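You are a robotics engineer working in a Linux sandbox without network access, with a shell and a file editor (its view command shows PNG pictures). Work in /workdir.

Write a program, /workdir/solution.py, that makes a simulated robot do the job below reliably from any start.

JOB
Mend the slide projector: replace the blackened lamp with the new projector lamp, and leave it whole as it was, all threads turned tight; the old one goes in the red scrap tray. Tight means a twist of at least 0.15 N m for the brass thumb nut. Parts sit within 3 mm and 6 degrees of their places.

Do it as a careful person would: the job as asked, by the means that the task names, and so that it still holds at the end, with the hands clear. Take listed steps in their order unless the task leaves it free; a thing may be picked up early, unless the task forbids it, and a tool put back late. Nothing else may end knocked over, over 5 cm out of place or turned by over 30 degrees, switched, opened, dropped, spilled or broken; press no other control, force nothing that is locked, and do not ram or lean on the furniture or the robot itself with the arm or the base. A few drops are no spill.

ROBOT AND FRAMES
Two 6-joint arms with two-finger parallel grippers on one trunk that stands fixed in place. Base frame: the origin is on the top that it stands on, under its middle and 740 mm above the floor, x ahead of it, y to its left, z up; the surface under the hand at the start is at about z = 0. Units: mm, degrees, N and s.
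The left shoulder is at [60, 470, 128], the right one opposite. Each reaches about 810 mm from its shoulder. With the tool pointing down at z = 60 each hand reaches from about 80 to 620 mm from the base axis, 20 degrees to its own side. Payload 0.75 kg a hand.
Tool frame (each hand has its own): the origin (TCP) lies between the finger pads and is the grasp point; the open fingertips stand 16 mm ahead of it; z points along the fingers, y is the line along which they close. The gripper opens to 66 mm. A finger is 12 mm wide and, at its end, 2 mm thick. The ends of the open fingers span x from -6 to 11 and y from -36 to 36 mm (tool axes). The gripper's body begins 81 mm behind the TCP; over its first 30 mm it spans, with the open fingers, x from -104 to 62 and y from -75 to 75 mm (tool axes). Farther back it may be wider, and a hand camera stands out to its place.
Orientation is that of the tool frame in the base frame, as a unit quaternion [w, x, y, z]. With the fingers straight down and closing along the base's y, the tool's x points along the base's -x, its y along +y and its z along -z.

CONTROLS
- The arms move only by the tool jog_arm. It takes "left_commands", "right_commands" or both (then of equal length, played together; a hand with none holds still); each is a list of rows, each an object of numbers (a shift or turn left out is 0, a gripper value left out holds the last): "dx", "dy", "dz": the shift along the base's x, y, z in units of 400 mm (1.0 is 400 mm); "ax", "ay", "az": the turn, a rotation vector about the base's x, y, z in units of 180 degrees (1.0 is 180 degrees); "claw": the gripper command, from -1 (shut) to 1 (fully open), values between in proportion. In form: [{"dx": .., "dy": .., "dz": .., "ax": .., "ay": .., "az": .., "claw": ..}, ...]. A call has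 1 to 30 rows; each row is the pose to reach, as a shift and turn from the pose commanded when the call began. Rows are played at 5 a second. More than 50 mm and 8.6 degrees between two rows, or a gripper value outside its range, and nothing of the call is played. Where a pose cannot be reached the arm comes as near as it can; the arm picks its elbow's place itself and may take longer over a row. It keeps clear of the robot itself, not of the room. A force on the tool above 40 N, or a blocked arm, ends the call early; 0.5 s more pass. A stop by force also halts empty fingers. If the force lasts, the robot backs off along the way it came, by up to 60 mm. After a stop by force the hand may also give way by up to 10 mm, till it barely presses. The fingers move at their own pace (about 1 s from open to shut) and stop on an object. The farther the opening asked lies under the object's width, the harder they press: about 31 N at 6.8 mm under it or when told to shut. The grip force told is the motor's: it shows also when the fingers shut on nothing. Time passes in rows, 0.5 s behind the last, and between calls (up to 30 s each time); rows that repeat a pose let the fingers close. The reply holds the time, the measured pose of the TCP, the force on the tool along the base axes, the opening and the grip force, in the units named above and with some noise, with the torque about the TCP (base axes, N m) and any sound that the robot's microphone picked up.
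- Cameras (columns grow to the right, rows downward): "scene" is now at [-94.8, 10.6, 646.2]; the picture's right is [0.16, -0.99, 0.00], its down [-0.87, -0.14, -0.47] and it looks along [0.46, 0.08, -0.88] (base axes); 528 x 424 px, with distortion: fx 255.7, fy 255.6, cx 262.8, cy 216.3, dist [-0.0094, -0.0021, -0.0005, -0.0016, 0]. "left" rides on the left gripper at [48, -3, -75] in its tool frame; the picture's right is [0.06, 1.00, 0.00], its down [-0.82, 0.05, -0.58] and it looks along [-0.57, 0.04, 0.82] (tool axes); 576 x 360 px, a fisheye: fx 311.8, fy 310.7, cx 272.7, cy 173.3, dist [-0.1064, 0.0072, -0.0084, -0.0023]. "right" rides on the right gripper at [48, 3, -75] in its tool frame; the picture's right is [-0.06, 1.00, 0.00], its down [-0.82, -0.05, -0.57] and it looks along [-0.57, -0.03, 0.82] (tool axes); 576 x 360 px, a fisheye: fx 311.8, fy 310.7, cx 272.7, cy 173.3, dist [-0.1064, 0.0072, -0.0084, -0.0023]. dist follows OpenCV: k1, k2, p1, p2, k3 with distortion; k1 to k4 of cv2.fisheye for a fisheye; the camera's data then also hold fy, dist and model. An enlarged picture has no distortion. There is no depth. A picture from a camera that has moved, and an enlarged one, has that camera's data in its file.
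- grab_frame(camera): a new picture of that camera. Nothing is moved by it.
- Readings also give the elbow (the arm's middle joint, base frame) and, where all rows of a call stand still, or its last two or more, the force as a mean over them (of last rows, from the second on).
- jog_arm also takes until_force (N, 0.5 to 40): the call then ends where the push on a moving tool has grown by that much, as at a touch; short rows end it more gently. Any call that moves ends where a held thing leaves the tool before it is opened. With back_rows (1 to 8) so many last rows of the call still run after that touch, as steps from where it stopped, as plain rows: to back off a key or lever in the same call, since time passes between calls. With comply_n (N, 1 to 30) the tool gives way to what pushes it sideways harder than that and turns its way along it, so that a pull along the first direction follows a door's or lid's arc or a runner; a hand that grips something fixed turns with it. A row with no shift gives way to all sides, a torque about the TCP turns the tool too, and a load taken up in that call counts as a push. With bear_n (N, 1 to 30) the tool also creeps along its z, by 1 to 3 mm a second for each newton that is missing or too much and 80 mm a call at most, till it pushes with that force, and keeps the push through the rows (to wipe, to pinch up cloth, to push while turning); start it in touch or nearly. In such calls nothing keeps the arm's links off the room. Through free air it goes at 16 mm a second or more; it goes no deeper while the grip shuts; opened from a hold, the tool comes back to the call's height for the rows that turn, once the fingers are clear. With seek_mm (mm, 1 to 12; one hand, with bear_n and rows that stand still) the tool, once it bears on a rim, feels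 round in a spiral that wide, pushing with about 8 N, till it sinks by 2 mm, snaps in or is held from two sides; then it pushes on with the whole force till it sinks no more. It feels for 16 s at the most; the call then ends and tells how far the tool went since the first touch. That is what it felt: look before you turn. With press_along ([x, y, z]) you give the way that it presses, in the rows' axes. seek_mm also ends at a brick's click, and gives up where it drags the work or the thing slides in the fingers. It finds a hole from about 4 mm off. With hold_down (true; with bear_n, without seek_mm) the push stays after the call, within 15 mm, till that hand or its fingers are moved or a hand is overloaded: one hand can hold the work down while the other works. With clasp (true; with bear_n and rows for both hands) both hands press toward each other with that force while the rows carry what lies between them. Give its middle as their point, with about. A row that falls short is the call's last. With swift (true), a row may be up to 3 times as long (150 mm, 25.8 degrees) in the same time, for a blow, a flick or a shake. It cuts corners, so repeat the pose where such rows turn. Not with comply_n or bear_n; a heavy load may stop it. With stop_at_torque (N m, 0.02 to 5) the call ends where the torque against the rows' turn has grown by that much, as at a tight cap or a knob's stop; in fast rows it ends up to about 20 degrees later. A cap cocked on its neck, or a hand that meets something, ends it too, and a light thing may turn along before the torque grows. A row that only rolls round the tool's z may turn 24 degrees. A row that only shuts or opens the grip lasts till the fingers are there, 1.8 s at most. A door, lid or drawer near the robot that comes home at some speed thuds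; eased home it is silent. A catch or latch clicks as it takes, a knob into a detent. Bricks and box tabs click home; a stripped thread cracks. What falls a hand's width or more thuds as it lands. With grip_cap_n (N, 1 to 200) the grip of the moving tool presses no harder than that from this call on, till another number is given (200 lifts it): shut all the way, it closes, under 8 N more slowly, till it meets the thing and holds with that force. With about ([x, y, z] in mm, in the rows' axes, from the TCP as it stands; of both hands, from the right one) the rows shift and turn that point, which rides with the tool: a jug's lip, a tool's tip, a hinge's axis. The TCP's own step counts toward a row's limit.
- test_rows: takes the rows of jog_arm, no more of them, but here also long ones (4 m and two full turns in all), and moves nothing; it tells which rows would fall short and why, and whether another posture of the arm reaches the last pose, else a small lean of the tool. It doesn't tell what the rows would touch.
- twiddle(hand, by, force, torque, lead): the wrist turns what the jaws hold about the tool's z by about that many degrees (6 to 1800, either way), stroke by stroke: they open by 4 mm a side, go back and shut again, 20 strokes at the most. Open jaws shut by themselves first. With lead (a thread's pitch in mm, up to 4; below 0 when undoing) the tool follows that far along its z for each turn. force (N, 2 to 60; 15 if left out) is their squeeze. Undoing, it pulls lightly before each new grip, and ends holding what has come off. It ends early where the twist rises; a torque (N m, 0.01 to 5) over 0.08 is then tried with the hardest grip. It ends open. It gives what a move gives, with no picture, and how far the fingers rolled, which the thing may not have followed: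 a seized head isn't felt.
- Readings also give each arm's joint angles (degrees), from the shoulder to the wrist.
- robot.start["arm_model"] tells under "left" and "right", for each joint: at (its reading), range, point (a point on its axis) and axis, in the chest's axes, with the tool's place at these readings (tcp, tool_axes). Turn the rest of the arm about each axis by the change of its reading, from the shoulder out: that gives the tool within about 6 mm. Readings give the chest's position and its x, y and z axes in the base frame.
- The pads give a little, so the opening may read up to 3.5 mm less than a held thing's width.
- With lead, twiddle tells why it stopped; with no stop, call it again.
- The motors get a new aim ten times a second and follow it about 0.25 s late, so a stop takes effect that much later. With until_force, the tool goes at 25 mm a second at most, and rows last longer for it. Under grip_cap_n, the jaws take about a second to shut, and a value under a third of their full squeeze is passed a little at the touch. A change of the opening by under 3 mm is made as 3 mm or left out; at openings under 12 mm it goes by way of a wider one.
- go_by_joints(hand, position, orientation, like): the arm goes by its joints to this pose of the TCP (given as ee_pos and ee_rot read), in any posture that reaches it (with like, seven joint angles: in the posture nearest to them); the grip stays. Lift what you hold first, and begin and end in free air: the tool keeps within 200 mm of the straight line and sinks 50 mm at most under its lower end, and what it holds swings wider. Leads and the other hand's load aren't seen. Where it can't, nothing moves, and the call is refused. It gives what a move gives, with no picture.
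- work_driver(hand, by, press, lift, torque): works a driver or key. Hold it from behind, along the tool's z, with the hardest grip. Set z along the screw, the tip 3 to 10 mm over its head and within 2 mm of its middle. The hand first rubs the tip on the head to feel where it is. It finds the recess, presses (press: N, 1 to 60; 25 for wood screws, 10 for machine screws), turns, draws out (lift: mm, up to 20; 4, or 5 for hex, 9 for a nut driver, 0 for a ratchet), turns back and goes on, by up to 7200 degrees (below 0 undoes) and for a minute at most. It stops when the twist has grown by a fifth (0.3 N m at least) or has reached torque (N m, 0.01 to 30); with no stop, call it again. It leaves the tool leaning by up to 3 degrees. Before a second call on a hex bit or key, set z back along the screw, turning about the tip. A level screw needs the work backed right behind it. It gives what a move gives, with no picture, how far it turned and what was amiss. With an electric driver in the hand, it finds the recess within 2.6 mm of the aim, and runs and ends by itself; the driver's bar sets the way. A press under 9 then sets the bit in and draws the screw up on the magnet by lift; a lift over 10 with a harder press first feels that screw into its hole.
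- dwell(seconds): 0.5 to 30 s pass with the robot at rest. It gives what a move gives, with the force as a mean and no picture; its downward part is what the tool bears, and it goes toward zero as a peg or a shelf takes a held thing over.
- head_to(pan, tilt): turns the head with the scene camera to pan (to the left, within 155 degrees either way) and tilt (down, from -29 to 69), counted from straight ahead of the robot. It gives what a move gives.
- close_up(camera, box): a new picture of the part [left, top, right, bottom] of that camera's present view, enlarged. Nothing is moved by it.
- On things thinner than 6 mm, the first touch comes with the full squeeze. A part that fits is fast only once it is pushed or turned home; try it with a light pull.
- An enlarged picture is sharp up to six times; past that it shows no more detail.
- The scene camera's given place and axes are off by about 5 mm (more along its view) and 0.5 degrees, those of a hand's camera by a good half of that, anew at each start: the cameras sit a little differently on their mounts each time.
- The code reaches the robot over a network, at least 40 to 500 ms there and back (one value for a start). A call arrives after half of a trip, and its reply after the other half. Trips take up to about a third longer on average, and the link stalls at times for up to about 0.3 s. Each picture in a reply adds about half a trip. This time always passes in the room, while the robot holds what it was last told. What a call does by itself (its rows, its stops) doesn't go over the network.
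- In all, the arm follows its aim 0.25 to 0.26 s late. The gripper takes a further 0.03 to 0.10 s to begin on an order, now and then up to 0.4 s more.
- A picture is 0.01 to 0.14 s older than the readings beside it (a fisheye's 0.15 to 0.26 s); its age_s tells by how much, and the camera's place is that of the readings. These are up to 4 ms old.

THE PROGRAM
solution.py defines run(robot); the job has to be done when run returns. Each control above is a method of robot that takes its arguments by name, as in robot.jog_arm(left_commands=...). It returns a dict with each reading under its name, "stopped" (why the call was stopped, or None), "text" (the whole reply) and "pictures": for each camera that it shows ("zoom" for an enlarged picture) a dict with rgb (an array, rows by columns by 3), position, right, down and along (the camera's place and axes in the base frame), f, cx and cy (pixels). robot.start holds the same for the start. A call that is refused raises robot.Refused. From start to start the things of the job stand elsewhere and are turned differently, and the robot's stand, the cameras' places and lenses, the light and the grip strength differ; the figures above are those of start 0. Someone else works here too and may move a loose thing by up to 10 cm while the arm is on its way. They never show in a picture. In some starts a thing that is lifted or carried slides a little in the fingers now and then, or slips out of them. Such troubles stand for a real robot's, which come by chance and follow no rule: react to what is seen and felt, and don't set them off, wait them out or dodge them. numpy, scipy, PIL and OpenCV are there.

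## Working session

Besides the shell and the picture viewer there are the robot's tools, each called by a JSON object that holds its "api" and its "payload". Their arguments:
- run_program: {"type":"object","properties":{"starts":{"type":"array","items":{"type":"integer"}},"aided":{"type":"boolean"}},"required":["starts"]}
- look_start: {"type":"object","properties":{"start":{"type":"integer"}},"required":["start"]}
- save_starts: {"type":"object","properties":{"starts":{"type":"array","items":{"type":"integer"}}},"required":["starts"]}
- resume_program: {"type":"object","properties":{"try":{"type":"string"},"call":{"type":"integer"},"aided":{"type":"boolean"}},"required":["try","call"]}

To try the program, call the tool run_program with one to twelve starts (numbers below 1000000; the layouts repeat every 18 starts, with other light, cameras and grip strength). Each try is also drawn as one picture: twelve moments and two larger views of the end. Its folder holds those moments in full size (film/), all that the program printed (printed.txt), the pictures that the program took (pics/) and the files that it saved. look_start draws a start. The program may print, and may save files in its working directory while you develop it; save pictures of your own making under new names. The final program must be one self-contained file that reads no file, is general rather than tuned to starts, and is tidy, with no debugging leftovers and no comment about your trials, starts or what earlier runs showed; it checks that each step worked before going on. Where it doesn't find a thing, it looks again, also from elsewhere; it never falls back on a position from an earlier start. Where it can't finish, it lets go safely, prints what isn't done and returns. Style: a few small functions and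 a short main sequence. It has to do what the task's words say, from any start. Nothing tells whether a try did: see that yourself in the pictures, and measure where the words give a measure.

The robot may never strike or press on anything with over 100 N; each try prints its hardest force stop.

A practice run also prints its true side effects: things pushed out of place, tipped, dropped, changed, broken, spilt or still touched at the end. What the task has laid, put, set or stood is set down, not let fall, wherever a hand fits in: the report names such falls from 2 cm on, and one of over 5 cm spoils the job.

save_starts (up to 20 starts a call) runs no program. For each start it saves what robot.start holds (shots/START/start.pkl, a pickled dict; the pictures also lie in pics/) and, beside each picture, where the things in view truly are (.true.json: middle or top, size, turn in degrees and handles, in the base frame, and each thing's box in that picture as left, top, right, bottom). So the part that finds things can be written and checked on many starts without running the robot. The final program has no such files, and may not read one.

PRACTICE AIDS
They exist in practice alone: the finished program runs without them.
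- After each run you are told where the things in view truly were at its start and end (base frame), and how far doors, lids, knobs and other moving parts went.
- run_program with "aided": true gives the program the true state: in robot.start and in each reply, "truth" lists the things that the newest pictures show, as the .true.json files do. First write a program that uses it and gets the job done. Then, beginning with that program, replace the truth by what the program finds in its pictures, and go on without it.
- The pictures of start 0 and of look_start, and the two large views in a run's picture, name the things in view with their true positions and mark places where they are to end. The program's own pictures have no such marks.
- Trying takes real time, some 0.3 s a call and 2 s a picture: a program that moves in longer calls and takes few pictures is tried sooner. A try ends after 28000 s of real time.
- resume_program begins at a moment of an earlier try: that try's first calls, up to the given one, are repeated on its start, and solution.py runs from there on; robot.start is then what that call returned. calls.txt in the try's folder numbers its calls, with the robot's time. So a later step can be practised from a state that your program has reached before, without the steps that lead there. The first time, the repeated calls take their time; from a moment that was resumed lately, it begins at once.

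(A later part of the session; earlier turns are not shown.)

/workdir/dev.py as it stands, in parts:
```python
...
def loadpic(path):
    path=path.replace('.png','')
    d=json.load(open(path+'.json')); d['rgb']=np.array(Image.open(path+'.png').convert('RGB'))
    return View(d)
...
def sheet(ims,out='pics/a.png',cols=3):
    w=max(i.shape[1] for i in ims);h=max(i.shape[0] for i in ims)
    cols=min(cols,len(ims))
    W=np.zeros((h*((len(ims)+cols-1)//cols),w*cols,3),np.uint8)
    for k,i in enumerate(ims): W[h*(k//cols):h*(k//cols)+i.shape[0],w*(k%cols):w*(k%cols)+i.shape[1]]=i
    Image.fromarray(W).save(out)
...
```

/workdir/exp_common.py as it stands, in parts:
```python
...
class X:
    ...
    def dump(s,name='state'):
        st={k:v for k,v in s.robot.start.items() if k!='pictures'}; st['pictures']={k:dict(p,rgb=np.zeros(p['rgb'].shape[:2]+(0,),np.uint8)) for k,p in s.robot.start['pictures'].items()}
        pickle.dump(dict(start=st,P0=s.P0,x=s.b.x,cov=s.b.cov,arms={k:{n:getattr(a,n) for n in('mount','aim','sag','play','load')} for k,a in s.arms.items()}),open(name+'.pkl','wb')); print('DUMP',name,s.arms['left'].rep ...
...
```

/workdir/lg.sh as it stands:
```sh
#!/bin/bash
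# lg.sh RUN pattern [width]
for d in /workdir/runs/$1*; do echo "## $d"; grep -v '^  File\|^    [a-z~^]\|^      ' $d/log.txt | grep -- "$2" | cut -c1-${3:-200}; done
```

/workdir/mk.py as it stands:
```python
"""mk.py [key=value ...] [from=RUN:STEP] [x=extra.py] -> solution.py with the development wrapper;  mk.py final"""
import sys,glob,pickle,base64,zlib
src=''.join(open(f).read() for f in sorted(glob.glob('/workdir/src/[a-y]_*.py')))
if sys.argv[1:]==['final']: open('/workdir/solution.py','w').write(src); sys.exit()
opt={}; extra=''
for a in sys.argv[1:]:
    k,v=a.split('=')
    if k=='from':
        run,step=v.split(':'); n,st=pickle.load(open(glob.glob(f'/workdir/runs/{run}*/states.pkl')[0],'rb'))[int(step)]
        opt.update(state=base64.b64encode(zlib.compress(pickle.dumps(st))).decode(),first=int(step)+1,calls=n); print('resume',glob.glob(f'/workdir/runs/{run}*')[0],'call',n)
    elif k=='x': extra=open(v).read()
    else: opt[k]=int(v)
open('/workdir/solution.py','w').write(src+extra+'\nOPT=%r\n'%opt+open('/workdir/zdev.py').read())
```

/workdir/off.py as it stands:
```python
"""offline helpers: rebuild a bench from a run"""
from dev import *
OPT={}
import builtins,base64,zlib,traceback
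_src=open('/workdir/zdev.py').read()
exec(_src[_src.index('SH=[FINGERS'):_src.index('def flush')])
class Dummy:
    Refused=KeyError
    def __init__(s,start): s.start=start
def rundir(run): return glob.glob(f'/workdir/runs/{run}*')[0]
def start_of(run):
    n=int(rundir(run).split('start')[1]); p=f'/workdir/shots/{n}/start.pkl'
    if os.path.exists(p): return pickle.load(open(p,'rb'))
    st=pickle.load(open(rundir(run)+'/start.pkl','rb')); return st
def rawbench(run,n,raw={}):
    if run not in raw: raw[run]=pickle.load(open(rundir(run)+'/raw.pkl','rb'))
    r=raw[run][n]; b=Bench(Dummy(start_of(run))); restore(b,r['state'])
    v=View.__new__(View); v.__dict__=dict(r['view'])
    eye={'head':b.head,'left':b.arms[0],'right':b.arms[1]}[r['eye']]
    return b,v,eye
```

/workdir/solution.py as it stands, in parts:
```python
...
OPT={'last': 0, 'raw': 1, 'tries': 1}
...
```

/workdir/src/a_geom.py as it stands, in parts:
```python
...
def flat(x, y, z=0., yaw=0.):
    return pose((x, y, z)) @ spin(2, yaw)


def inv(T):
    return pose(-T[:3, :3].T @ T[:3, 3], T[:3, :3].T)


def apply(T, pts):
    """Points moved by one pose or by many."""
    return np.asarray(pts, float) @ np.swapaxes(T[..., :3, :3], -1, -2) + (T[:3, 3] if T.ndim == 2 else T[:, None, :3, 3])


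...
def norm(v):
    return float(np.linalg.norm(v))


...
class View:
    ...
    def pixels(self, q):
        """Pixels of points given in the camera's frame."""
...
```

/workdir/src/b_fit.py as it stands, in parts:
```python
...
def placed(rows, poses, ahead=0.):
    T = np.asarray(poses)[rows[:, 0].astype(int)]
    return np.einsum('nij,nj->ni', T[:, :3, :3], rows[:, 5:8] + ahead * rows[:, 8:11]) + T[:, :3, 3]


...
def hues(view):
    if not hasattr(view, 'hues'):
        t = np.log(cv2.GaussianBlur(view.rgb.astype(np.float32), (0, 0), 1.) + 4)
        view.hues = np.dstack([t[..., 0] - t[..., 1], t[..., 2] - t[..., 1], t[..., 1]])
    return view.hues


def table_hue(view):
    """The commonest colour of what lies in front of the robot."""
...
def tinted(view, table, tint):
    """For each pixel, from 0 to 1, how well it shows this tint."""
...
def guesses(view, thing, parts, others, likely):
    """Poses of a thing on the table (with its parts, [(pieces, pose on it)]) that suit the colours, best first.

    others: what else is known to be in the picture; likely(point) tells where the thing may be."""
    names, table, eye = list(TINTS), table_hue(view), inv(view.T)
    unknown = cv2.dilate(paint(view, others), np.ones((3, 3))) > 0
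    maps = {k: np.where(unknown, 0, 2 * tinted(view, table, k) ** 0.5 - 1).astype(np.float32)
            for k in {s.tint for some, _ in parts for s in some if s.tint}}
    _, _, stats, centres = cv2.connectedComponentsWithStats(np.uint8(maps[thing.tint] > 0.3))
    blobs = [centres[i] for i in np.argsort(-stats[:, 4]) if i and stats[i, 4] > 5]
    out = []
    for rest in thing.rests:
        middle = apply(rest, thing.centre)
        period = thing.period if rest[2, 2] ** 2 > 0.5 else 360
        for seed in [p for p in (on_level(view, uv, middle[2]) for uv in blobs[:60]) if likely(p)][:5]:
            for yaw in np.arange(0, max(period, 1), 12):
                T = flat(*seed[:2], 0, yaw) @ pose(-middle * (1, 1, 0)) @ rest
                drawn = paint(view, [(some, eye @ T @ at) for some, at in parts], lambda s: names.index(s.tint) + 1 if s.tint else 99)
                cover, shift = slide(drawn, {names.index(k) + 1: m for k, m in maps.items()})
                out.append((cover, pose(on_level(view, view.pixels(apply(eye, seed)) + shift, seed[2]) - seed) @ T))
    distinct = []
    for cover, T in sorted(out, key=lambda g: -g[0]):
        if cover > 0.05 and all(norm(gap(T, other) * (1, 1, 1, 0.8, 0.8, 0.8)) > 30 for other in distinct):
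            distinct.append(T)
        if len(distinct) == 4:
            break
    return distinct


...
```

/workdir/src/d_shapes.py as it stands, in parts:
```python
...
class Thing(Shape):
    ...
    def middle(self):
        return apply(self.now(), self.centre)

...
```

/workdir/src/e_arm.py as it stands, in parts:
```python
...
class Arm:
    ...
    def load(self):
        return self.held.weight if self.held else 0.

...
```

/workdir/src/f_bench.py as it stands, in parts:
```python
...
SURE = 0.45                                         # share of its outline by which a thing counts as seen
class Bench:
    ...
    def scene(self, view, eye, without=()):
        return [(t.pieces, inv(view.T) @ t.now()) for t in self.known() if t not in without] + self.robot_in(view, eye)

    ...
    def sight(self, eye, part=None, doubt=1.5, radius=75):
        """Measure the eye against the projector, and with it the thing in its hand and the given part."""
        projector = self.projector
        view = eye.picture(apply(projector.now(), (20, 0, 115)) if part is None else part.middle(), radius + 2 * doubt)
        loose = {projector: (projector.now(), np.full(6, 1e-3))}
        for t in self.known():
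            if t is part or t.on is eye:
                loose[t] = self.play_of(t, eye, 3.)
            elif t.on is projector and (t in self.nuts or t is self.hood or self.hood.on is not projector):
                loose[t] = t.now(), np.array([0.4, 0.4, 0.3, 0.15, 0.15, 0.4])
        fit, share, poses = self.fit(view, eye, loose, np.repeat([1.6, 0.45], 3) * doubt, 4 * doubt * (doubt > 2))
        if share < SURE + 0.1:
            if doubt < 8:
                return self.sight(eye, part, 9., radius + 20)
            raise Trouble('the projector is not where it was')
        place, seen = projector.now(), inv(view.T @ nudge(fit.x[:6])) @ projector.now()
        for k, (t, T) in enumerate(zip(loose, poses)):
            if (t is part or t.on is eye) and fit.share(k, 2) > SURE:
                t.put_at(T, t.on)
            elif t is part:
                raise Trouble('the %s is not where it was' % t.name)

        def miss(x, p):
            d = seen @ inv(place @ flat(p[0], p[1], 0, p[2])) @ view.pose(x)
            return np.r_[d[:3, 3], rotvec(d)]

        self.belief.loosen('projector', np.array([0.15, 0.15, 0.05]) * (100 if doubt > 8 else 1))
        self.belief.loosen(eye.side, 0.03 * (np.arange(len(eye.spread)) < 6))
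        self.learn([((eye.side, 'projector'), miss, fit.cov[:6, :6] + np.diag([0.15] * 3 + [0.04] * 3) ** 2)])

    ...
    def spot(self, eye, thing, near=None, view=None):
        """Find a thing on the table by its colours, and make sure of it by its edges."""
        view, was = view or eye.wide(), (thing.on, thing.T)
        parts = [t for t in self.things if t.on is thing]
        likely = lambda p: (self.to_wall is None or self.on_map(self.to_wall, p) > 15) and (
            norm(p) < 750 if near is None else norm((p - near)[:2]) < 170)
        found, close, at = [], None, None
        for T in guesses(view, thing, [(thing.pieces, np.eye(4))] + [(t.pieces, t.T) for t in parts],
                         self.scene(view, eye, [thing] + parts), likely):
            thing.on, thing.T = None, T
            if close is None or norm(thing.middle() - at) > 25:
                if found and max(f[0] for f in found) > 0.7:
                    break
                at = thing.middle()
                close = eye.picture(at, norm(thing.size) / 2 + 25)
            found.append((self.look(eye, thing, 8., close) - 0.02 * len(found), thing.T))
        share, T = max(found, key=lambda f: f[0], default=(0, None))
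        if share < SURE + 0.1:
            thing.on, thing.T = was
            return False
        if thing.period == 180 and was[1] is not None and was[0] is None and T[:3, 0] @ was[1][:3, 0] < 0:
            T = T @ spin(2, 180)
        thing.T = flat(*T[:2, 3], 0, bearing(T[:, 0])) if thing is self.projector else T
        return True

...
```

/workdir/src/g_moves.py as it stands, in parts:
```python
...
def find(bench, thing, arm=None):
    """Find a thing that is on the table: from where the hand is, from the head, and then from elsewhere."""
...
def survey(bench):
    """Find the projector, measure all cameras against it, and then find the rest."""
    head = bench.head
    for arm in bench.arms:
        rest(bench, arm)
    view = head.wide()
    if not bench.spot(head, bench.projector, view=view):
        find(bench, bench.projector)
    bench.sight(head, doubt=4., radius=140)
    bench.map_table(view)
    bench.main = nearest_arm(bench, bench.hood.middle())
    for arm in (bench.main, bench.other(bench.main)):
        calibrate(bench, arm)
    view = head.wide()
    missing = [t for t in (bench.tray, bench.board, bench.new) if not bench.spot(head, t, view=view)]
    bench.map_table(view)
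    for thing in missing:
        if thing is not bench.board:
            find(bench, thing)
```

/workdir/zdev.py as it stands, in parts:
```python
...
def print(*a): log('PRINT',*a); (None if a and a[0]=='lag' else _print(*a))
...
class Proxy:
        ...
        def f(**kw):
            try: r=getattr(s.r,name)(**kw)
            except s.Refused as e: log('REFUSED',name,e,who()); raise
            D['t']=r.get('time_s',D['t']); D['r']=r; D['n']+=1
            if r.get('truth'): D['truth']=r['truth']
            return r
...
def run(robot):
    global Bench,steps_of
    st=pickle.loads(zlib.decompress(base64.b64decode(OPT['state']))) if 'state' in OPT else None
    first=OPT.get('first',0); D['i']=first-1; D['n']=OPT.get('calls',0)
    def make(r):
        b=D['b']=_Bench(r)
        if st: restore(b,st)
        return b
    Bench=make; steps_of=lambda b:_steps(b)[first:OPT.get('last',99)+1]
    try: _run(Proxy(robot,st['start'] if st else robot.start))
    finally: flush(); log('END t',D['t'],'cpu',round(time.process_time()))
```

View /workdir/pics/a.png

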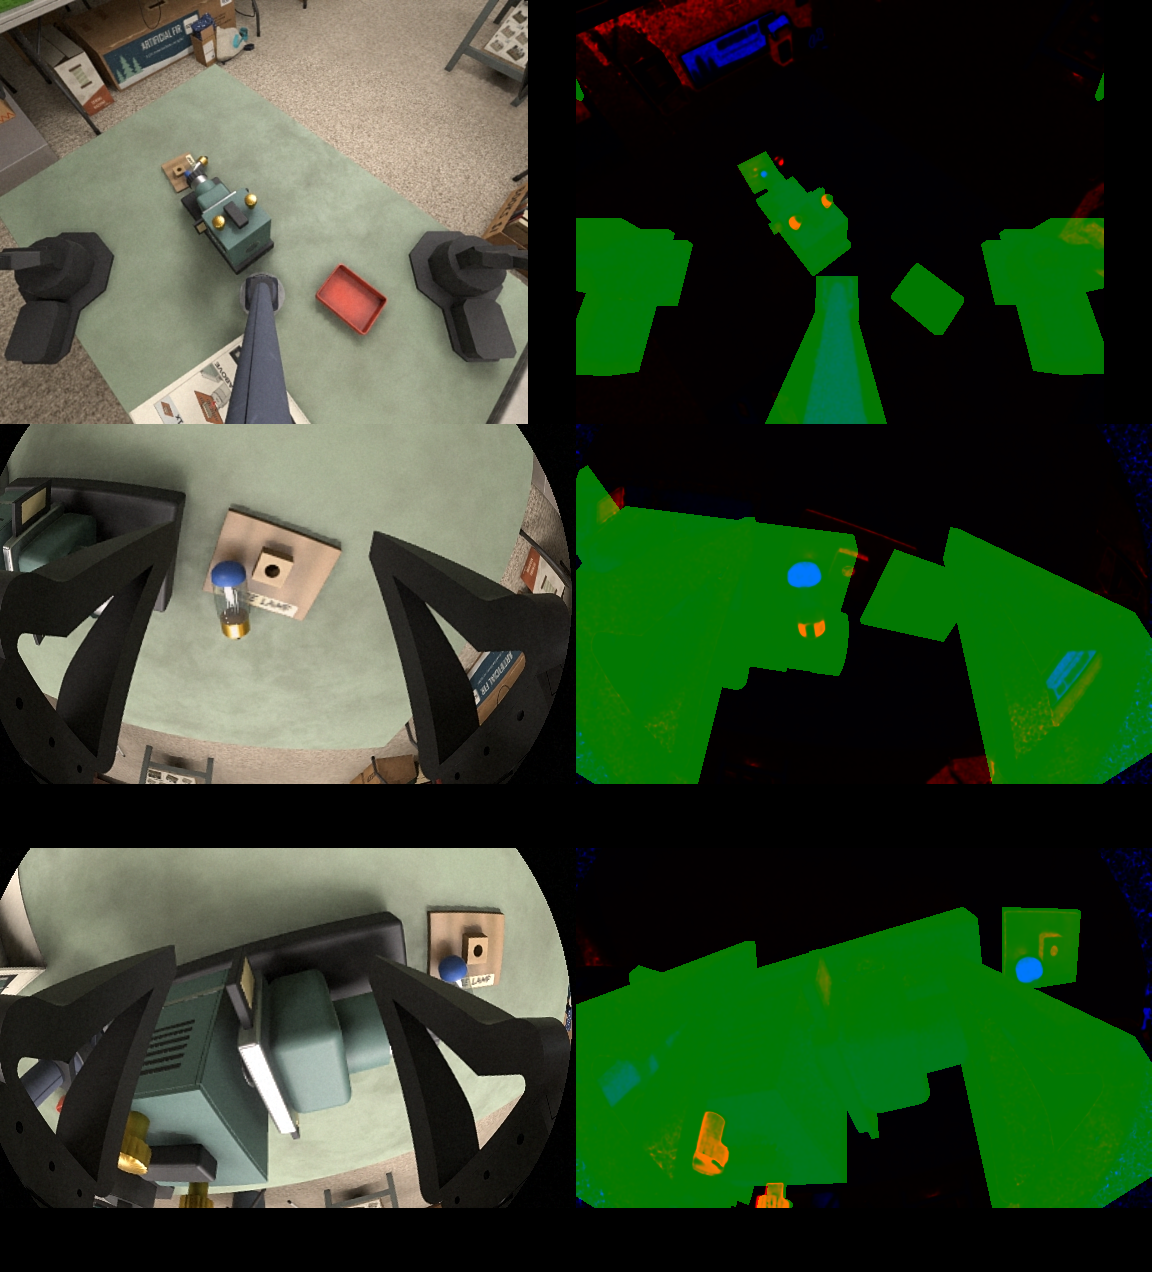

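```bash
cd /workdir; python3 - <<'E'
import re
p='src/f_bench.py'; s=open(p).read()
s=s.replace("self.scene(view, eye, [thing] + parts), likely):","self.scene(view, eye, [thing, self.board, self.tray] + parts), likely):")
s=s.replace("""            thing.on, thing.T = None, T
            if close is None or norm(thing.middle() - at) > 25:
                if found and max(f[0] for f in found) > 0.7:
                    break
""","""            best = max([f[0] for f in found], default=0)
            thing.on, thing.T = None, T
            if best > 0.85 or best > 0.7 and norm(thing.middle() - at) > 25:
                break
            if close is None or norm(thing.middle() - at) > 25:
""")
s=s.replace("if share < SURE + 0.1:\n            if doubt < 8:","if share < (0.7 if doubt < 8 else 0.6):\n            if doubt < 8:")
open(p,'w').write(s)
p='zdev.py'; s=open(p).read()
s=s.replace("    first=OPT.get('first',0);","    if not st: pickle.dump({k:v for k,v in robot.start.items() if k!='truth'},open('start.pkl','wb'))\n    first=OPT.get('first',0);")
open(p,'w').write(s)
E
python3 mk.py last=6 raw=1 tries=1
```

```text
(no output)
```

{"api": "run_program", "payload": {"starts": [0,4], "aided": true}}

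```text
start 0: the program ran to its end; ended at 435 s after 270 calls; force stops 0; side effects: none; picture: runs/018_start0/film.png
truly, at the start (base frame, mm): slide projector middle [149.0, 99.0, 87.0], turned -87.0 degrees; lamp hood middle [146.0, 164.0, 107.0], turned -87.0 degrees; new projector lamp middle [234.0, -230.0, 24.0], turned -48.0 degrees; brass thumb nut middle [108.0, 163.0, 178.0], turned -87.0 degrees; brass thumb nut middle [184.0, 166.0, 178.0], turned -87.0 degrees; scrap top [260.0, 330.0, 4.0], turned -104.0 degrees; projector leaflet middle [563.0, 394.0, 133.0], turned -96.0 degrees; red scrap tray middle [260.0, 330.0, 15.0], turned -104.0 degrees; spare lamp parts board middle [268.0, -240.0, 11.0], turned -69.0 degrees
truly, at the end (base frame, mm): slide projector middle [149.0, 99.0, 87.0], turned -87.0 degrees; lamp chimney middle [361.0, 260.0, 50.0], turned 87.0 degrees; copper heat baffle middle [318.0, 59.0, 9.0], turned -71.0 degrees; lamp hood middle [-21.0, 262.0, 73.0], turned -79.0 degrees; new projector lamp middle [234.0, -230.0, 24.0], turned -48.0 degrees; brass thumb nut middle [-2.0, 163.0, 16.0], turned -30.0 degrees; brass thumb nut middle [337.0, 160.0, 16.0], turned 8.0 degrees; blackened lamp middle [250.0, 320.0, 20.0], turned 151.0 degrees; scrap top [260.0, 329.0, 4.0], turned -104.0 degrees; red scrap tray middle [260.0, 329.0, 15.0], turned -104.0 degrees; projector leaflet middle [563.0, 394.0, 133.0], turned -96.0 degrees; toaster browning dial middle [80.0, 732.0, 38.0], turned to 100.0 degrees (shut 0.0, open 250.0); spare lamp parts board middle [268.0, -240.0, 11.0], turned -69.0 degrees
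truly, parts that move: toaster browning dial turns from 0 (shut) to 250 (open) degrees: 100 at the start, 100 to 100 on the way, 100 at the end
Done.

start 4: the program ran to its end; ended at 390 s after 312 calls; force stops 0; side effects: none; picture: runs/018_start4/film.png
truly, at the start (base frame, mm): slide projector middle [184.0, 91.0, 87.0], turned 38.0 degrees; lamp hood middle [132.0, 50.0, 107.0], turned 38.0 degrees; new projector lamp middle [353.0, 182.0, 24.0], turned 56.0 degrees; brass thumb nut middle [156.0, 21.0, 178.0], turned 38.0 degrees; brass thumb nut middle [109.0, 80.0, 178.0], turned 38.0 degrees; scrap top [-4.0, -202.0, 4.0], turned 49.0 degrees; spare lamp parts board middle [352.0, 226.0, 11.0], turned 33.0 degrees
truly, at the end (base frame, mm): slide projector middle [184.0, 91.0, 87.0], turned 38.0 degrees; lamp chimney middle [-38.0, 122.0, 50.0], turned -77.0 degrees; copper heat baffle middle [261.0, 344.0, 9.0], turned 86.0 degrees; lamp hood middle [-61.0, 242.0, 73.0], turned 1.0 degrees; new projector lamp middle [353.0, 182.0, 24.0], turned 56.0 degrees; brass thumb nut middle [40.0, 164.0, 16.0], turned 93.0 degrees; brass thumb nut middle [99.0, 220.0, 16.0], turned 112.0 degrees; blackened lamp middle [2.0, -205.0, 20.0], turned 140.0 degrees; scrap top [-4.0, -202.0, 4.0], turned 49.0 degrees; red scrap tray middle [-4.0, -202.0, 15.0], turned 49.0 degrees; projector leaflet middle [-300.0, -20.0, 133.0], turned 39.0 degrees; spare lamp parts board middle [352.0, 226.0, 11.0], turned 33.0 degrees; toaster browning dial middle [-220.0, -602.0, 38.0], turned to 100.0 degrees (shut 0.0, open 250.0)
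truly, parts that move: toaster browning dial turns from 0 (shut) to 250 (open) degrees: 100 at the start, 100 to 100 on the way, 100 at the end
Done.
```

```bash
cd /workdir; ./lg.sh 018_start0 'STEP\|FIT\|->\|PRINT\|END' 150 | sed -n '17,200p'
```

```text
  FIT11 r sight<calibrate<calibrate 0.84 n910 0.3s cam [-0.9 -0.4 -0.4  0.   0.3  0. ] | thumb nut 0.96 [ 0.1  0.1  0.1 -0.   0.  -0. ] | thumb nut 0.
  FIT12 r sight<calibrate<calibrate 0.83 n805 0.3s cam [ 0.  -0.6  0.1 -0.2 -0.1  0.1] | thumb nut 0.99 [ 0.1  0.1  0.  -0.   0.  -0. ] | thumb nut 0.
  FIT13 h look<spot<survey 0.87 n321 0.0s  | scrap tray 0.93 [-3.8 -3.8  0.9 -0.  -0.5  4. ]
   -> scrap tray [249.  333.2  15.9] axis [-0.01  0.    1.  ] yaw 76 err [11.  -3.2 -0.9]
  FIT14 h look<spot<survey 0.48 n285 0.9s  | lamp board 0.68 [17.6  5.1  5.4 -0.4 -1.2  4.2]
   -> lamp board [ 818.  -284.3   15.8] axis [-0.02  0.01  1.  ] yaw 148 err [-550.    44.3   -4.8]
  FIT15 h look<spot<survey 0.47 n281 0.8s  | lamp board 0.63 [21.2 19.   6.2  0.5 -0.3  0.9]
   -> lamp board [ 821.7 -270.4   16.6] axis [-0.01 -0.01  1.  ] yaw -35 err [-553.7   30.4   -5.6]
  FIT16 h look<spot<survey 0.52 n282 0.8s  | lamp board 0.66 [26.2 -1.7  9.  -1.4  2.3 11.5]
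   -> lamp board [ 827.4 -261.7   19.4] axis [0.04 0.03 1.  ] yaw 84 err [-559.4   21.7   -8.4]
  FIT17 h look<spot<survey 0.56 n280 0.7s  | lamp board 0.70 [27.  -2.1  8.3 -1.2  2.1 12.1]
   -> lamp board [ 828.2 -262.1   18.7] axis [0.03 0.02 1.  ] yaw -96 err [-560.2   22.1   -7.7]
  FIT18 h look<spot<survey 0.74 n229 0.3s  | new lamp 0.86 [ 0.7 -1.7  0.9  2.9 -1.9 -4.1]
   -> new lamp [ 226.  -228.    18.9] axis [-0.72 -0.69 -0.06] yaw 55 err [ 8.  -2.   5.1]
  FIT19 h look<spot<survey 0.86 n214 0.4s  | new lamp 0.96 [-8.6  6.8  3.5  0.3  0.9 17.5]
   -> new lamp [ 224.  -227.7   21.5] axis [-0.75 -0.66  0.01] yaw 168 err [10.  -2.3  2.5]
  FIT20 h look<spot<survey 0.45 n219 0.9s  | new lamp 0.59 [-4.1  7.2 -0.6 -0.8  6.3  6.3]
   -> new lamp [ 230.6 -240.6   17.4] axis [-0.99 -0.11  0.11] yaw -170 err [ 3.4 10.6  6.6]
  FIT21 h look<spot<survey 0.36 n236 0.9s  | new lamp 0.53 [ 9.2 -6.9  1.3  2.5 -0.6 -6.9]
   -> new lamp [ 221.6 -220.9   18. ] axis [-0.31 -0.95  0.  ] yaw -108 err [12.4 -9.1  6. ]
===== STEP 1 take_off ['thumb nut'] t 49.1 cpu 13
  FIT22 l sight<onto_nut<unscrew 0.88 n536 0.1s cam [-0.  -0.3  0.2 -0.1  0.  -0.1] | thumb nut 0.97 [-0.1  0.1 -0.   0.2 -0.5 -0.1] | thumb nut 0.95 
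  FIT23 l look<lift_out<unscrew 0.90 n252 0.0s  | thumb nut 0.71 [ 1.3  0.   0.1 -0.   0.7 -0.2]
   -> thumb nut [110.  159.2 211.1] axis [0.   0.01 1.  ] yaw 78 inhand [-1.1  0.2 11.4] [ 0.02 -0.01 -1.  ] err [-2.   1.8 -0.1]
  FIT24 l look<put<park 0.86 n252 0.0s  | thumb nut 0.65 [ 0.1  0.  -0.2 -0.   0.   0.3]
   -> thumb nut [ -1.5 160.1  60.4] axis [0. 0. 1.] yaw 58 inhand [-1.   0.2 11.2] [ 0.02 -0.01 -1.  ] err [-2.5  2.9  0.6]
  FIT25 l look<put<park 0.82 n209 0.2s  | thumb nut 0.69 [ 0.4  1.2  0.8 -0.4  0.6 -0.6]
   -> thumb nut [  0.3 160.6  14.5] axis [0.01 0.01 1.  ] yaw 58 err [-2.3  2.4  1.5]
===== STEP 2 take_off ['thumb nut'] t 157.1 cpu 14
  FIT26 l sight<onto_nut<unscrew 0.81 n603 0.1s cam [-0.3  0.7 -0.4  0.1  0.1 -0.1] | thumb nut 0.94 [ 0.1 -0.2  0.4 -0.5 -0.5 -0.1] | hood 0.99 [0.1 
  FIT27 l look<lift_out<unscrew 0.86 n245 0.0s  | thumb nut 0.72 [-0.6 -0.6  0.4 -0.4  1.1 -0.2]
   -> thumb nut [186.2 166.9 210.4] axis [0.01 0.01 1.  ] yaw 90 inhand [-1.8  0.2 13.7] [ 0.02 -0.01 -1.  ] err [-2.2  1.1  0.6]
  FIT28 l look<put<park 0.90 n247 0.0s  | thumb nut 0.70 [-0.  -0.1 -0.2  0.2  0.2 -0.2]
   -> thumb nut [340.2 161.2  59.3] axis [-0. -0.  1.] yaw 110 inhand [-1.8  0.3 13.5] [ 0.02 -0.   -1.  ] err [-2.2 -0.2  0.7]
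  FIT29 l look<put<park 0.80 n208 0.2s  | thumb nut 0.71 [-0.7 -0.2  1.2 -0.6  0.1 -0.8]
   -> thumb nut [339.5 159.6  15.9] axis [0.   0.01 1.  ] yaw 109 err [-2.5  0.4  0.1]
===== STEP 3 take_off ['hood'] t 261.1 cpu 14
  FIT30 l sight<measure<grip 0.90 n703 0.1s cam [-0.2 -0.6  0.3 -0.1  0.   0. ] | hood 0.99 [-0.1  0.1 -0.5  0.3 -0.  -0.1]
  FIT31 l sight<measure<grip 0.94 n653 0.1s cam [-0.2  0.3  0.1  0.   0.   0. ] | hood 0.99 [-0.   0.   0.4  0.2 -0.  -0.1]
  FIT32 l look<lift_out<pick 0.94 n268 0.0s  | hood 0.96 [ 0.4 -0.3  0.1  0.1  0.1  0.1]
   -> hood [146.8 162.9 254.8] axis [ 0.01 -0.02  1.  ] yaw -87 inhand [  0.2   0.3 130.5] [-0. -0. -1.] err [-1.8  2.1  0.2]
  FIT33 l look<put<park 0.95 n269 0.0s  | hood 0.97 [ 0.   0.  -0.1  0.  -0.2  0. ]
   -> hood [-20.5 260.3 117.3] axis [ 0. -0.  1.] yaw -79 inhand [  0.2   0.3 130.4] [-0.01 -0.   -1.  ] err [-0.5  3.7 -0.3]
  FIT34 l look<put<park 0.98 n285 0.0s  | hood 1.00 [-0.1 -0.2  0.4  0.4  0.3  0. ]
   -> hood [-20.1 258.8  72.9] axis [ 0. -0.  1.] yaw -79 err [-0.9  3.2  0.1]
===== STEP 4 take_off ['heat baffle'] t 305.1 cpu 15
  FIT35 l sight<measure<grip 0.95 n1022 0.1s cam [-0.  -0.1 -0.1 -0.   0.   0. ] | heat baffle 1.00 [-0.1 -0.   0.1  0.2  0.  -0.1]
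  FIT36 l sight<measure<grip 0.94 n818 0.1s cam [ 0.  -0.3 -0.4 -0.1 -0.  -0. ] | heat baffle 1.00 [ 0.1  0.2 -0.3 -0.1 -0.   0. ]
  FIT37 l look<lift_out<pick 0.98 n485 0.1s  | heat baffle 0.98 [ 0.4  0.2  0.1  0.2  0.4 -0.2]
   -> heat baffle [149.2 162.  192.5] axis [ 0.01 -0.02  1.  ] yaw -87 inhand [0.9 0.2 4.8] [ 0.01  0.   -1.  ] err [-2.2  2.  -0.5]
  FIT38 l look<put<park 0.93 n488 0.1s  | heat baffle 0.99 [ 0.1 -0.1 -0.1 -0.2  0.2  0.3]
   -> heat baffle [322.2  61.1  51.7] axis [-0. -0.  1.] yaw -71 inhand [1.  0.3 4.7] [ 0.01  0.   -1.  ] err [-3.2  1.9 -0.7]
  FIT39 l look<put<park 0.98 n639 0.1s  | heat baffle 1.00 [ 0.3 -0.5  0.3  1.3  0.5  0.2]
   -> heat baffle [321.3  57.7   9. ] axis [ 0.   -0.01  1.  ] yaw -71 err [-3.3  1.3  0. ]
===== STEP 5 take_off ['chimney'] t 343.2 cpu 16
  FIT40 l sight<measure<grip 0.81 n716 0.1s cam [-0.1  0.5 -0.2  0.   0.  -0. ] | chimney 0.96 [-0.1 -0.   4.5 -0.2 -1.3 -0.5]
  FIT41 l sight<measure<grip 0.79 n694 0.1s cam [-0.1 -0.1  0.1  0.1 -0.   0. ] | chimney 0.93 [ 0.6  0.1 -1.1  0.1 -0.8  0.1]
  FIT42 l look<lift_out<pick 0.59 n255 0.0s  | chimney 0.77 [-0.7 -0.3  2.4 -0.3  0.2 -0.1]
   -> chimney [147.1 162.9 240.8] axis [-0.04  0.01  1.  ] yaw -88 inhand [-0.3 -0.8 81.7] [ 0.01  0.   -1.  ] err [-3.1  2.1 -0.8]
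  FIT43 l look<put<park 0.62 n264 0.0s  | chimney 0.77 [ 0.8 -0.3 -0.8 -0.4  0.1  0.1]
   -> chimney [359.5 259.   95.3] axis [0.   0.01 1.  ] yaw 86 inhand [-0.3  0.1 81. ] [ 0.02 -0.   -1.  ] err [-0.5  1.  -2.3]
  FIT44 l look<put<park 0.79 n234 0.4s  | chimney 0.88 [-1.2  1.7  0.8  1.4  1.8  0. ]
   -> chimney [362.7 260.2  52.9] axis [ 0.02 -0.01  1.  ] yaw 87 err [-1.7 -0.2 -2.9]
===== STEP 6 throw_out ['old lamp'] t 385.6 cpu 17
  FIT45 l sight<measure<grip 0.83 n779 0.1s cam [-0.   0.  -0.2 -0.   0.1  0. ] | old lamp 0.94 [ 0.6 -0.2 -2.1  0.2  0.2 -0.1]
  FIT46 l sight<measure<grip 0.82 n773 0.1s cam [ 0.1 -0.   0.  -0.  -0.   0. ] | old lamp 0.96 [ 0.2  0.   0.1 -0.   0.1  0.1]
  FIT47 l look<lift_out<pick 0.83 n241 0.0s  | old lamp 0.89 [ 1.1 -0.4 -2.3  0.1 -0.2  0.2]
   -> old lamp [147.  161.6 231. ] axis [0. 0. 1.] yaw -87 inhand [-0.3  0.3 61.3] [ 0.   -0.01 -1.  ] err [-2.   2.4 -1. ]
  FIT48 l look<scrap<throw_out 0.84 n154 0.1s  | scrap tray 0.91 [10.5 -2.9  1.4  0.3 -1.2  1. ]
   -> scrap tray [259.5 330.4  17.3] axis [-0.03 -0.01  1.  ] yaw 77 err [ 0.5 -0.4 -2.3]
  FIT49 l look<put<scrap 0.86 n239 0.0s  | old lamp 0.90 [ 0.4  0.1 -0.9 -0.1  0.1 -0.1]
   -> old lamp [259.9 330.1  77.8] axis [0.41 0.8  0.45] yaw 161 inhand [-0.   0.6 60.4] [ 0. -0. -1.] err [-1.9  0.9 -1.8]
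  FIT50 l look<put<scrap 0.62 n244 1.1s  | old lamp 0.71 [ 0.9  4.9  4.4 -0.3  0.4 -1.2]
   -> old lamp [259.  334.3  28.1] axis [0.44 0.8  0.42] yaw 159 err [ -9.  -14.3  -8.1]
PRINT Done.
END t 434.3 cpu 19
```

View /workdir/runs/018_start0/film.png

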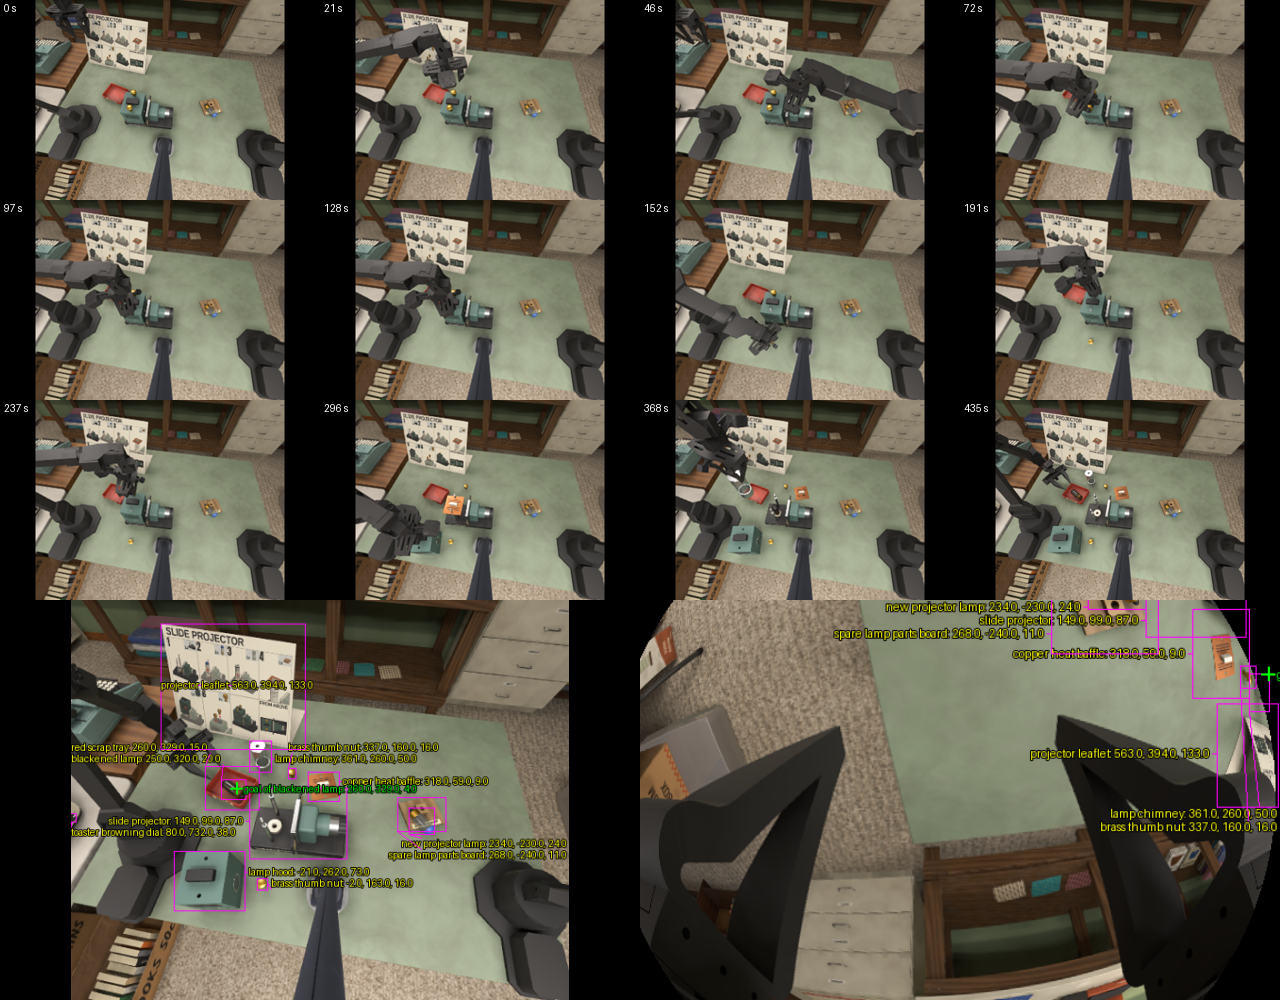

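```bash
cd /workdir; cat > x1.py <<'E'

_put_on=put_on
def put_on(bench,part):
    if part is bench.new and bench.board.T[0,3]>700: bench.board.T=flat(260,-238,0,-69)
    _put_on(bench,part)
E
python3 mk.py last=10 raw=1 tries=1 from=018_start0:6 x=x1.py; tail -3 runs/018_start0/calls.txt | cut -c1-200
```

```text
resume /workdir/runs/018_start0 call 270
268 432.6 s jog_arm
269 434.3 s jog_arm
270 434.6 s close_up
```

{"api": "resume_program", "payload": {"try": "018_start0", "call": 270, "aided": true}}

```text
start 0: the program crashed; ended at 435 s after 0 calls; force stops 0; side effects: none; picture: runs/019_start0/film.png
truly, at the start (base frame, mm): slide projector middle [149.0, 99.0, 87.0], turned -87.0 degrees; lamp hood middle [146.0, 164.0, 107.0], turned -87.0 degrees; new projector lamp middle [234.0, -230.0, 24.0], turned -48.0 degrees; brass thumb nut middle [108.0, 163.0, 178.0], turned -87.0 degrees; brass thumb nut middle [184.0, 166.0, 178.0], turned -87.0 degrees; scrap top [260.0, 330.0, 4.0], turned -104.0 degrees; projector leaflet middle [563.0, 394.0, 133.0], turned -96.0 degrees; red scrap tray middle [260.0, 330.0, 15.0], turned -104.0 degrees; spare lamp parts board middle [268.0, -240.0, 11.0], turned -69.0 degrees
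truly, at the end (base frame, mm): slide projector middle [149.0, 99.0, 87.0], turned -87.0 degrees; lamp chimney middle [361.0, 260.0, 50.0], turned 87.0 degrees; copper heat baffle middle [318.0, 59.0, 9.0], turned -71.0 degrees; lamp hood middle [-21.0, 262.0, 73.0], turned -79.0 degrees; new projector lamp middle [234.0, -230.0, 24.0], turned -48.0 degrees; brass thumb nut middle [-2.0, 163.0, 16.0], turned -30.0 degrees; brass thumb nut middle [337.0, 160.0, 16.0], turned 8.0 degrees; blackened lamp middle [250.0, 320.0, 20.0], turned 151.0 degrees; scrap top [260.0, 329.0, 4.0], turned -104.0 degrees; red scrap tray middle [260.0, 329.0, 15.0], turned -104.0 degrees; projector leaflet middle [563.0, 394.0, 133.0], turned -96.0 degrees; toaster browning dial middle [80.0, 732.0, 38.0], turned to 100.0 degrees (shut 0.0, open 250.0); spare lamp parts board middle [268.0, -240.0, 11.0], turned -69.0 degrees
truly, parts that move: toaster browning dial turns from 0 (shut) to 250 (open) degrees: 100 at the start, 100 to 100 on the way, 100 at the end
Traceback (most recent call last):
  File "solution.py", line 1898, in run
    try: _run(Proxy(robot,st['start'] if st else robot.start))
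         ~~~~^^^^^^^^^^^^^^^^^^^^^^^^^^^^^^^^^^^^^^^^^^^^^^^^^
  File "solution.py", line 1770, in run
    attempt(bench, step, things)
    ~~~~~~~^^^^^^^^^^^^^^^^^^^^^
  File "solution.py", line 1883, in attempt
    try: _attempt(b,step,things,**dict(k,**({'tries':OPT['tries']} if 'tries' in OPT else {})))
         ~~~~~~~~^^^^^^^^^^^^^^^^^^^^^^^^^^^^^^^^^^^^^^^^^^^^^^^^^^^^^^^^^^^^^^^^^^^^^^^^^^^^^^
  File "solution.py", line 1758, in attempt
    return step(bench, *things)
  File "solution.py", line 1778, in put_on
    if part is bench.new and bench.board.T[0,3]>700: bench.board.T=flat(260,-238,0,-69)
                             ~~~~~~~~~~~~~^^^^^
TypeError: 'NoneType' object is not subscriptable
```

```bash
cd /workdir; cat > t6.py <<'E'
from off import *
b,v,eye=rawbench('018_start0',14)
st=pickle.load(open(rundir('018_start0')+'/states.pkl','rb'))[0][1]
b.bare,b.to_wall=(np.float64(m) for m in st['maps'])
f=sorted(glob.glob(rundir('018_start0')+'/pics/*scene.png')); print(f)
view=b.head.placed(loadpic(f[2]))
th=table_hue(view)
print(hues(view)[tuple(view.pixels(apply(inv(view.T),(290,-260,8))).round().astype(int)[::-1])]-th)
sheet([view.rgb,np.uint8(255*tinted(view,th,'wood'))[...,None].repeat(3,2),cv2.resize(np.uint8(np.clip(b.to_wall,0,255))[::-1,::-1],None,fx=3,fy=3)[...,None].repeat(3,2)],cols=3)
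E
python3 t6.py
```

```text
['/workdir/runs/018_start0/pics/000_scene.png', '/workdir/runs/018_start0/pics/002_scene.png', '/workdir/runs/018_start0/pics/041_scene.png']
[ 0.29 -0.19 -0.28]
```

View /workdir/pics/a.png

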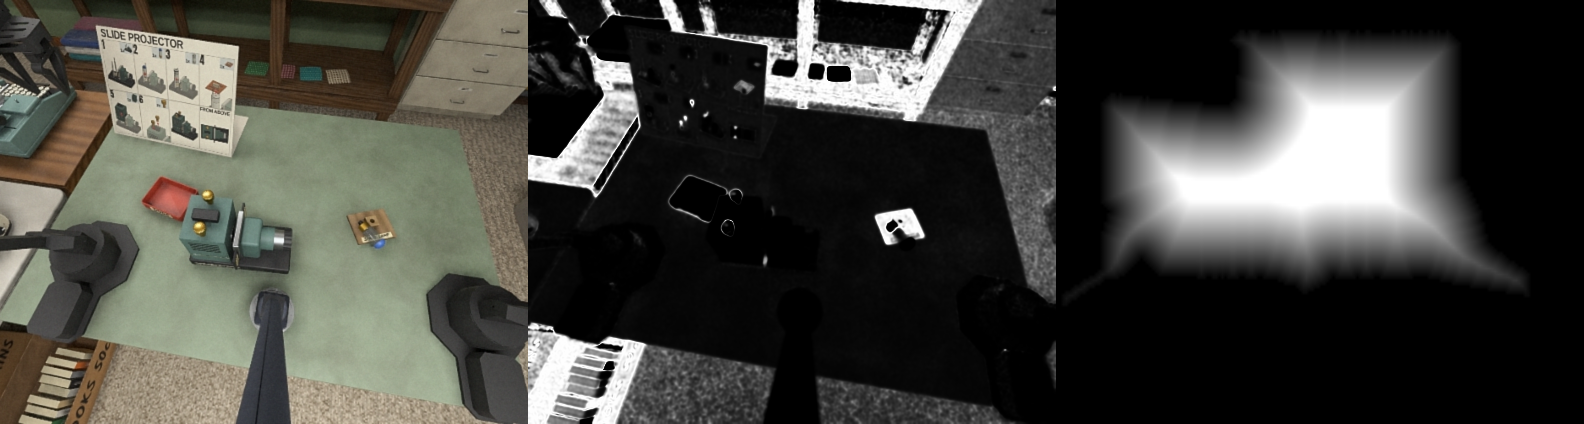

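```bash
cd /workdir; python3 - <<'E'
p='src/b_fit.py'; s=open(p).read()
s=s.replace("if cover > 0.05 and all(","if cover > 0.05 and likely(apply(T, thing.centre)) and all(")
open(p,'w').write(s)
p='src/g_moves.py'; s=open(p).read()
s=s.replace("""        if thing is not bench.board:
            find(bench, thing)
""","""        find(bench, thing)
""")
open(p,'w').write(s)
E
sed -i 's/bench.board.T\[0,3\]>700/bench.board.T is None/' x1.py; python3 mk.py last=10 raw=1 tries=1 from=018_start0:6 x=x1.py
```

```text
resume /workdir/runs/018_start0 call 270
```

{"api": "resume_program", "payload": {"try": "018_start0", "call": 270, "aided": true}}

```text
start 0: the program ran to its end; ended at 602 s after 131 calls; force stops 0; side effects: none; picture: runs/020_start0/film.png
truly, at the start (base frame, mm): slide projector middle [149.0, 99.0, 87.0], turned -87.0 degrees; lamp hood middle [146.0, 164.0, 107.0], turned -87.0 degrees; new projector lamp middle [234.0, -230.0, 24.0], turned -48.0 degrees; brass thumb nut middle [108.0, 163.0, 178.0], turned -87.0 degrees; brass thumb nut middle [184.0, 166.0, 178.0], turned -87.0 degrees; scrap top [260.0, 330.0, 4.0], turned -104.0 degrees; projector leaflet middle [563.0, 394.0, 133.0], turned -96.0 degrees; red scrap tray middle [260.0, 330.0, 15.0], turned -104.0 degrees; spare lamp parts board middle [268.0, -240.0, 11.0], turned -69.0 degrees
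truly, at the end (base frame, mm): slide projector middle [149.0, 98.0, 87.0], turned -87.0 degrees; lamp chimney middle [146.0, 165.0, 84.0], turned -136.0 degrees; copper heat baffle middle [318.0, 59.0, 9.0], turned -71.0 degrees; lamp hood middle [-21.0, 262.0, 73.0], turned -79.0 degrees; new projector lamp middle [146.0, 164.0, 79.0], turned -20.0 degrees; brass thumb nut middle [-2.0, 163.0, 16.0], turned -30.0 degrees; brass thumb nut middle [337.0, 160.0, 16.0], turned 8.0 degrees; blackened lamp middle [250.0, 320.0, 20.0], turned 151.0 degrees; red scrap tray middle [260.0, 329.0, 15.0], turned -104.0 degrees; spare lamp parts board middle [269.0, -241.0, 11.0], turned -69.0 degrees
truly, parts that move: toaster browning dial turns from 0 (shut) to 250 (open) degrees: 100 at the start, 100 to 100 on the way, 100 at the end
Trouble: the chimney does not sit right
Not done: fit the chimney, fit the heat baffle, fit the hood
```

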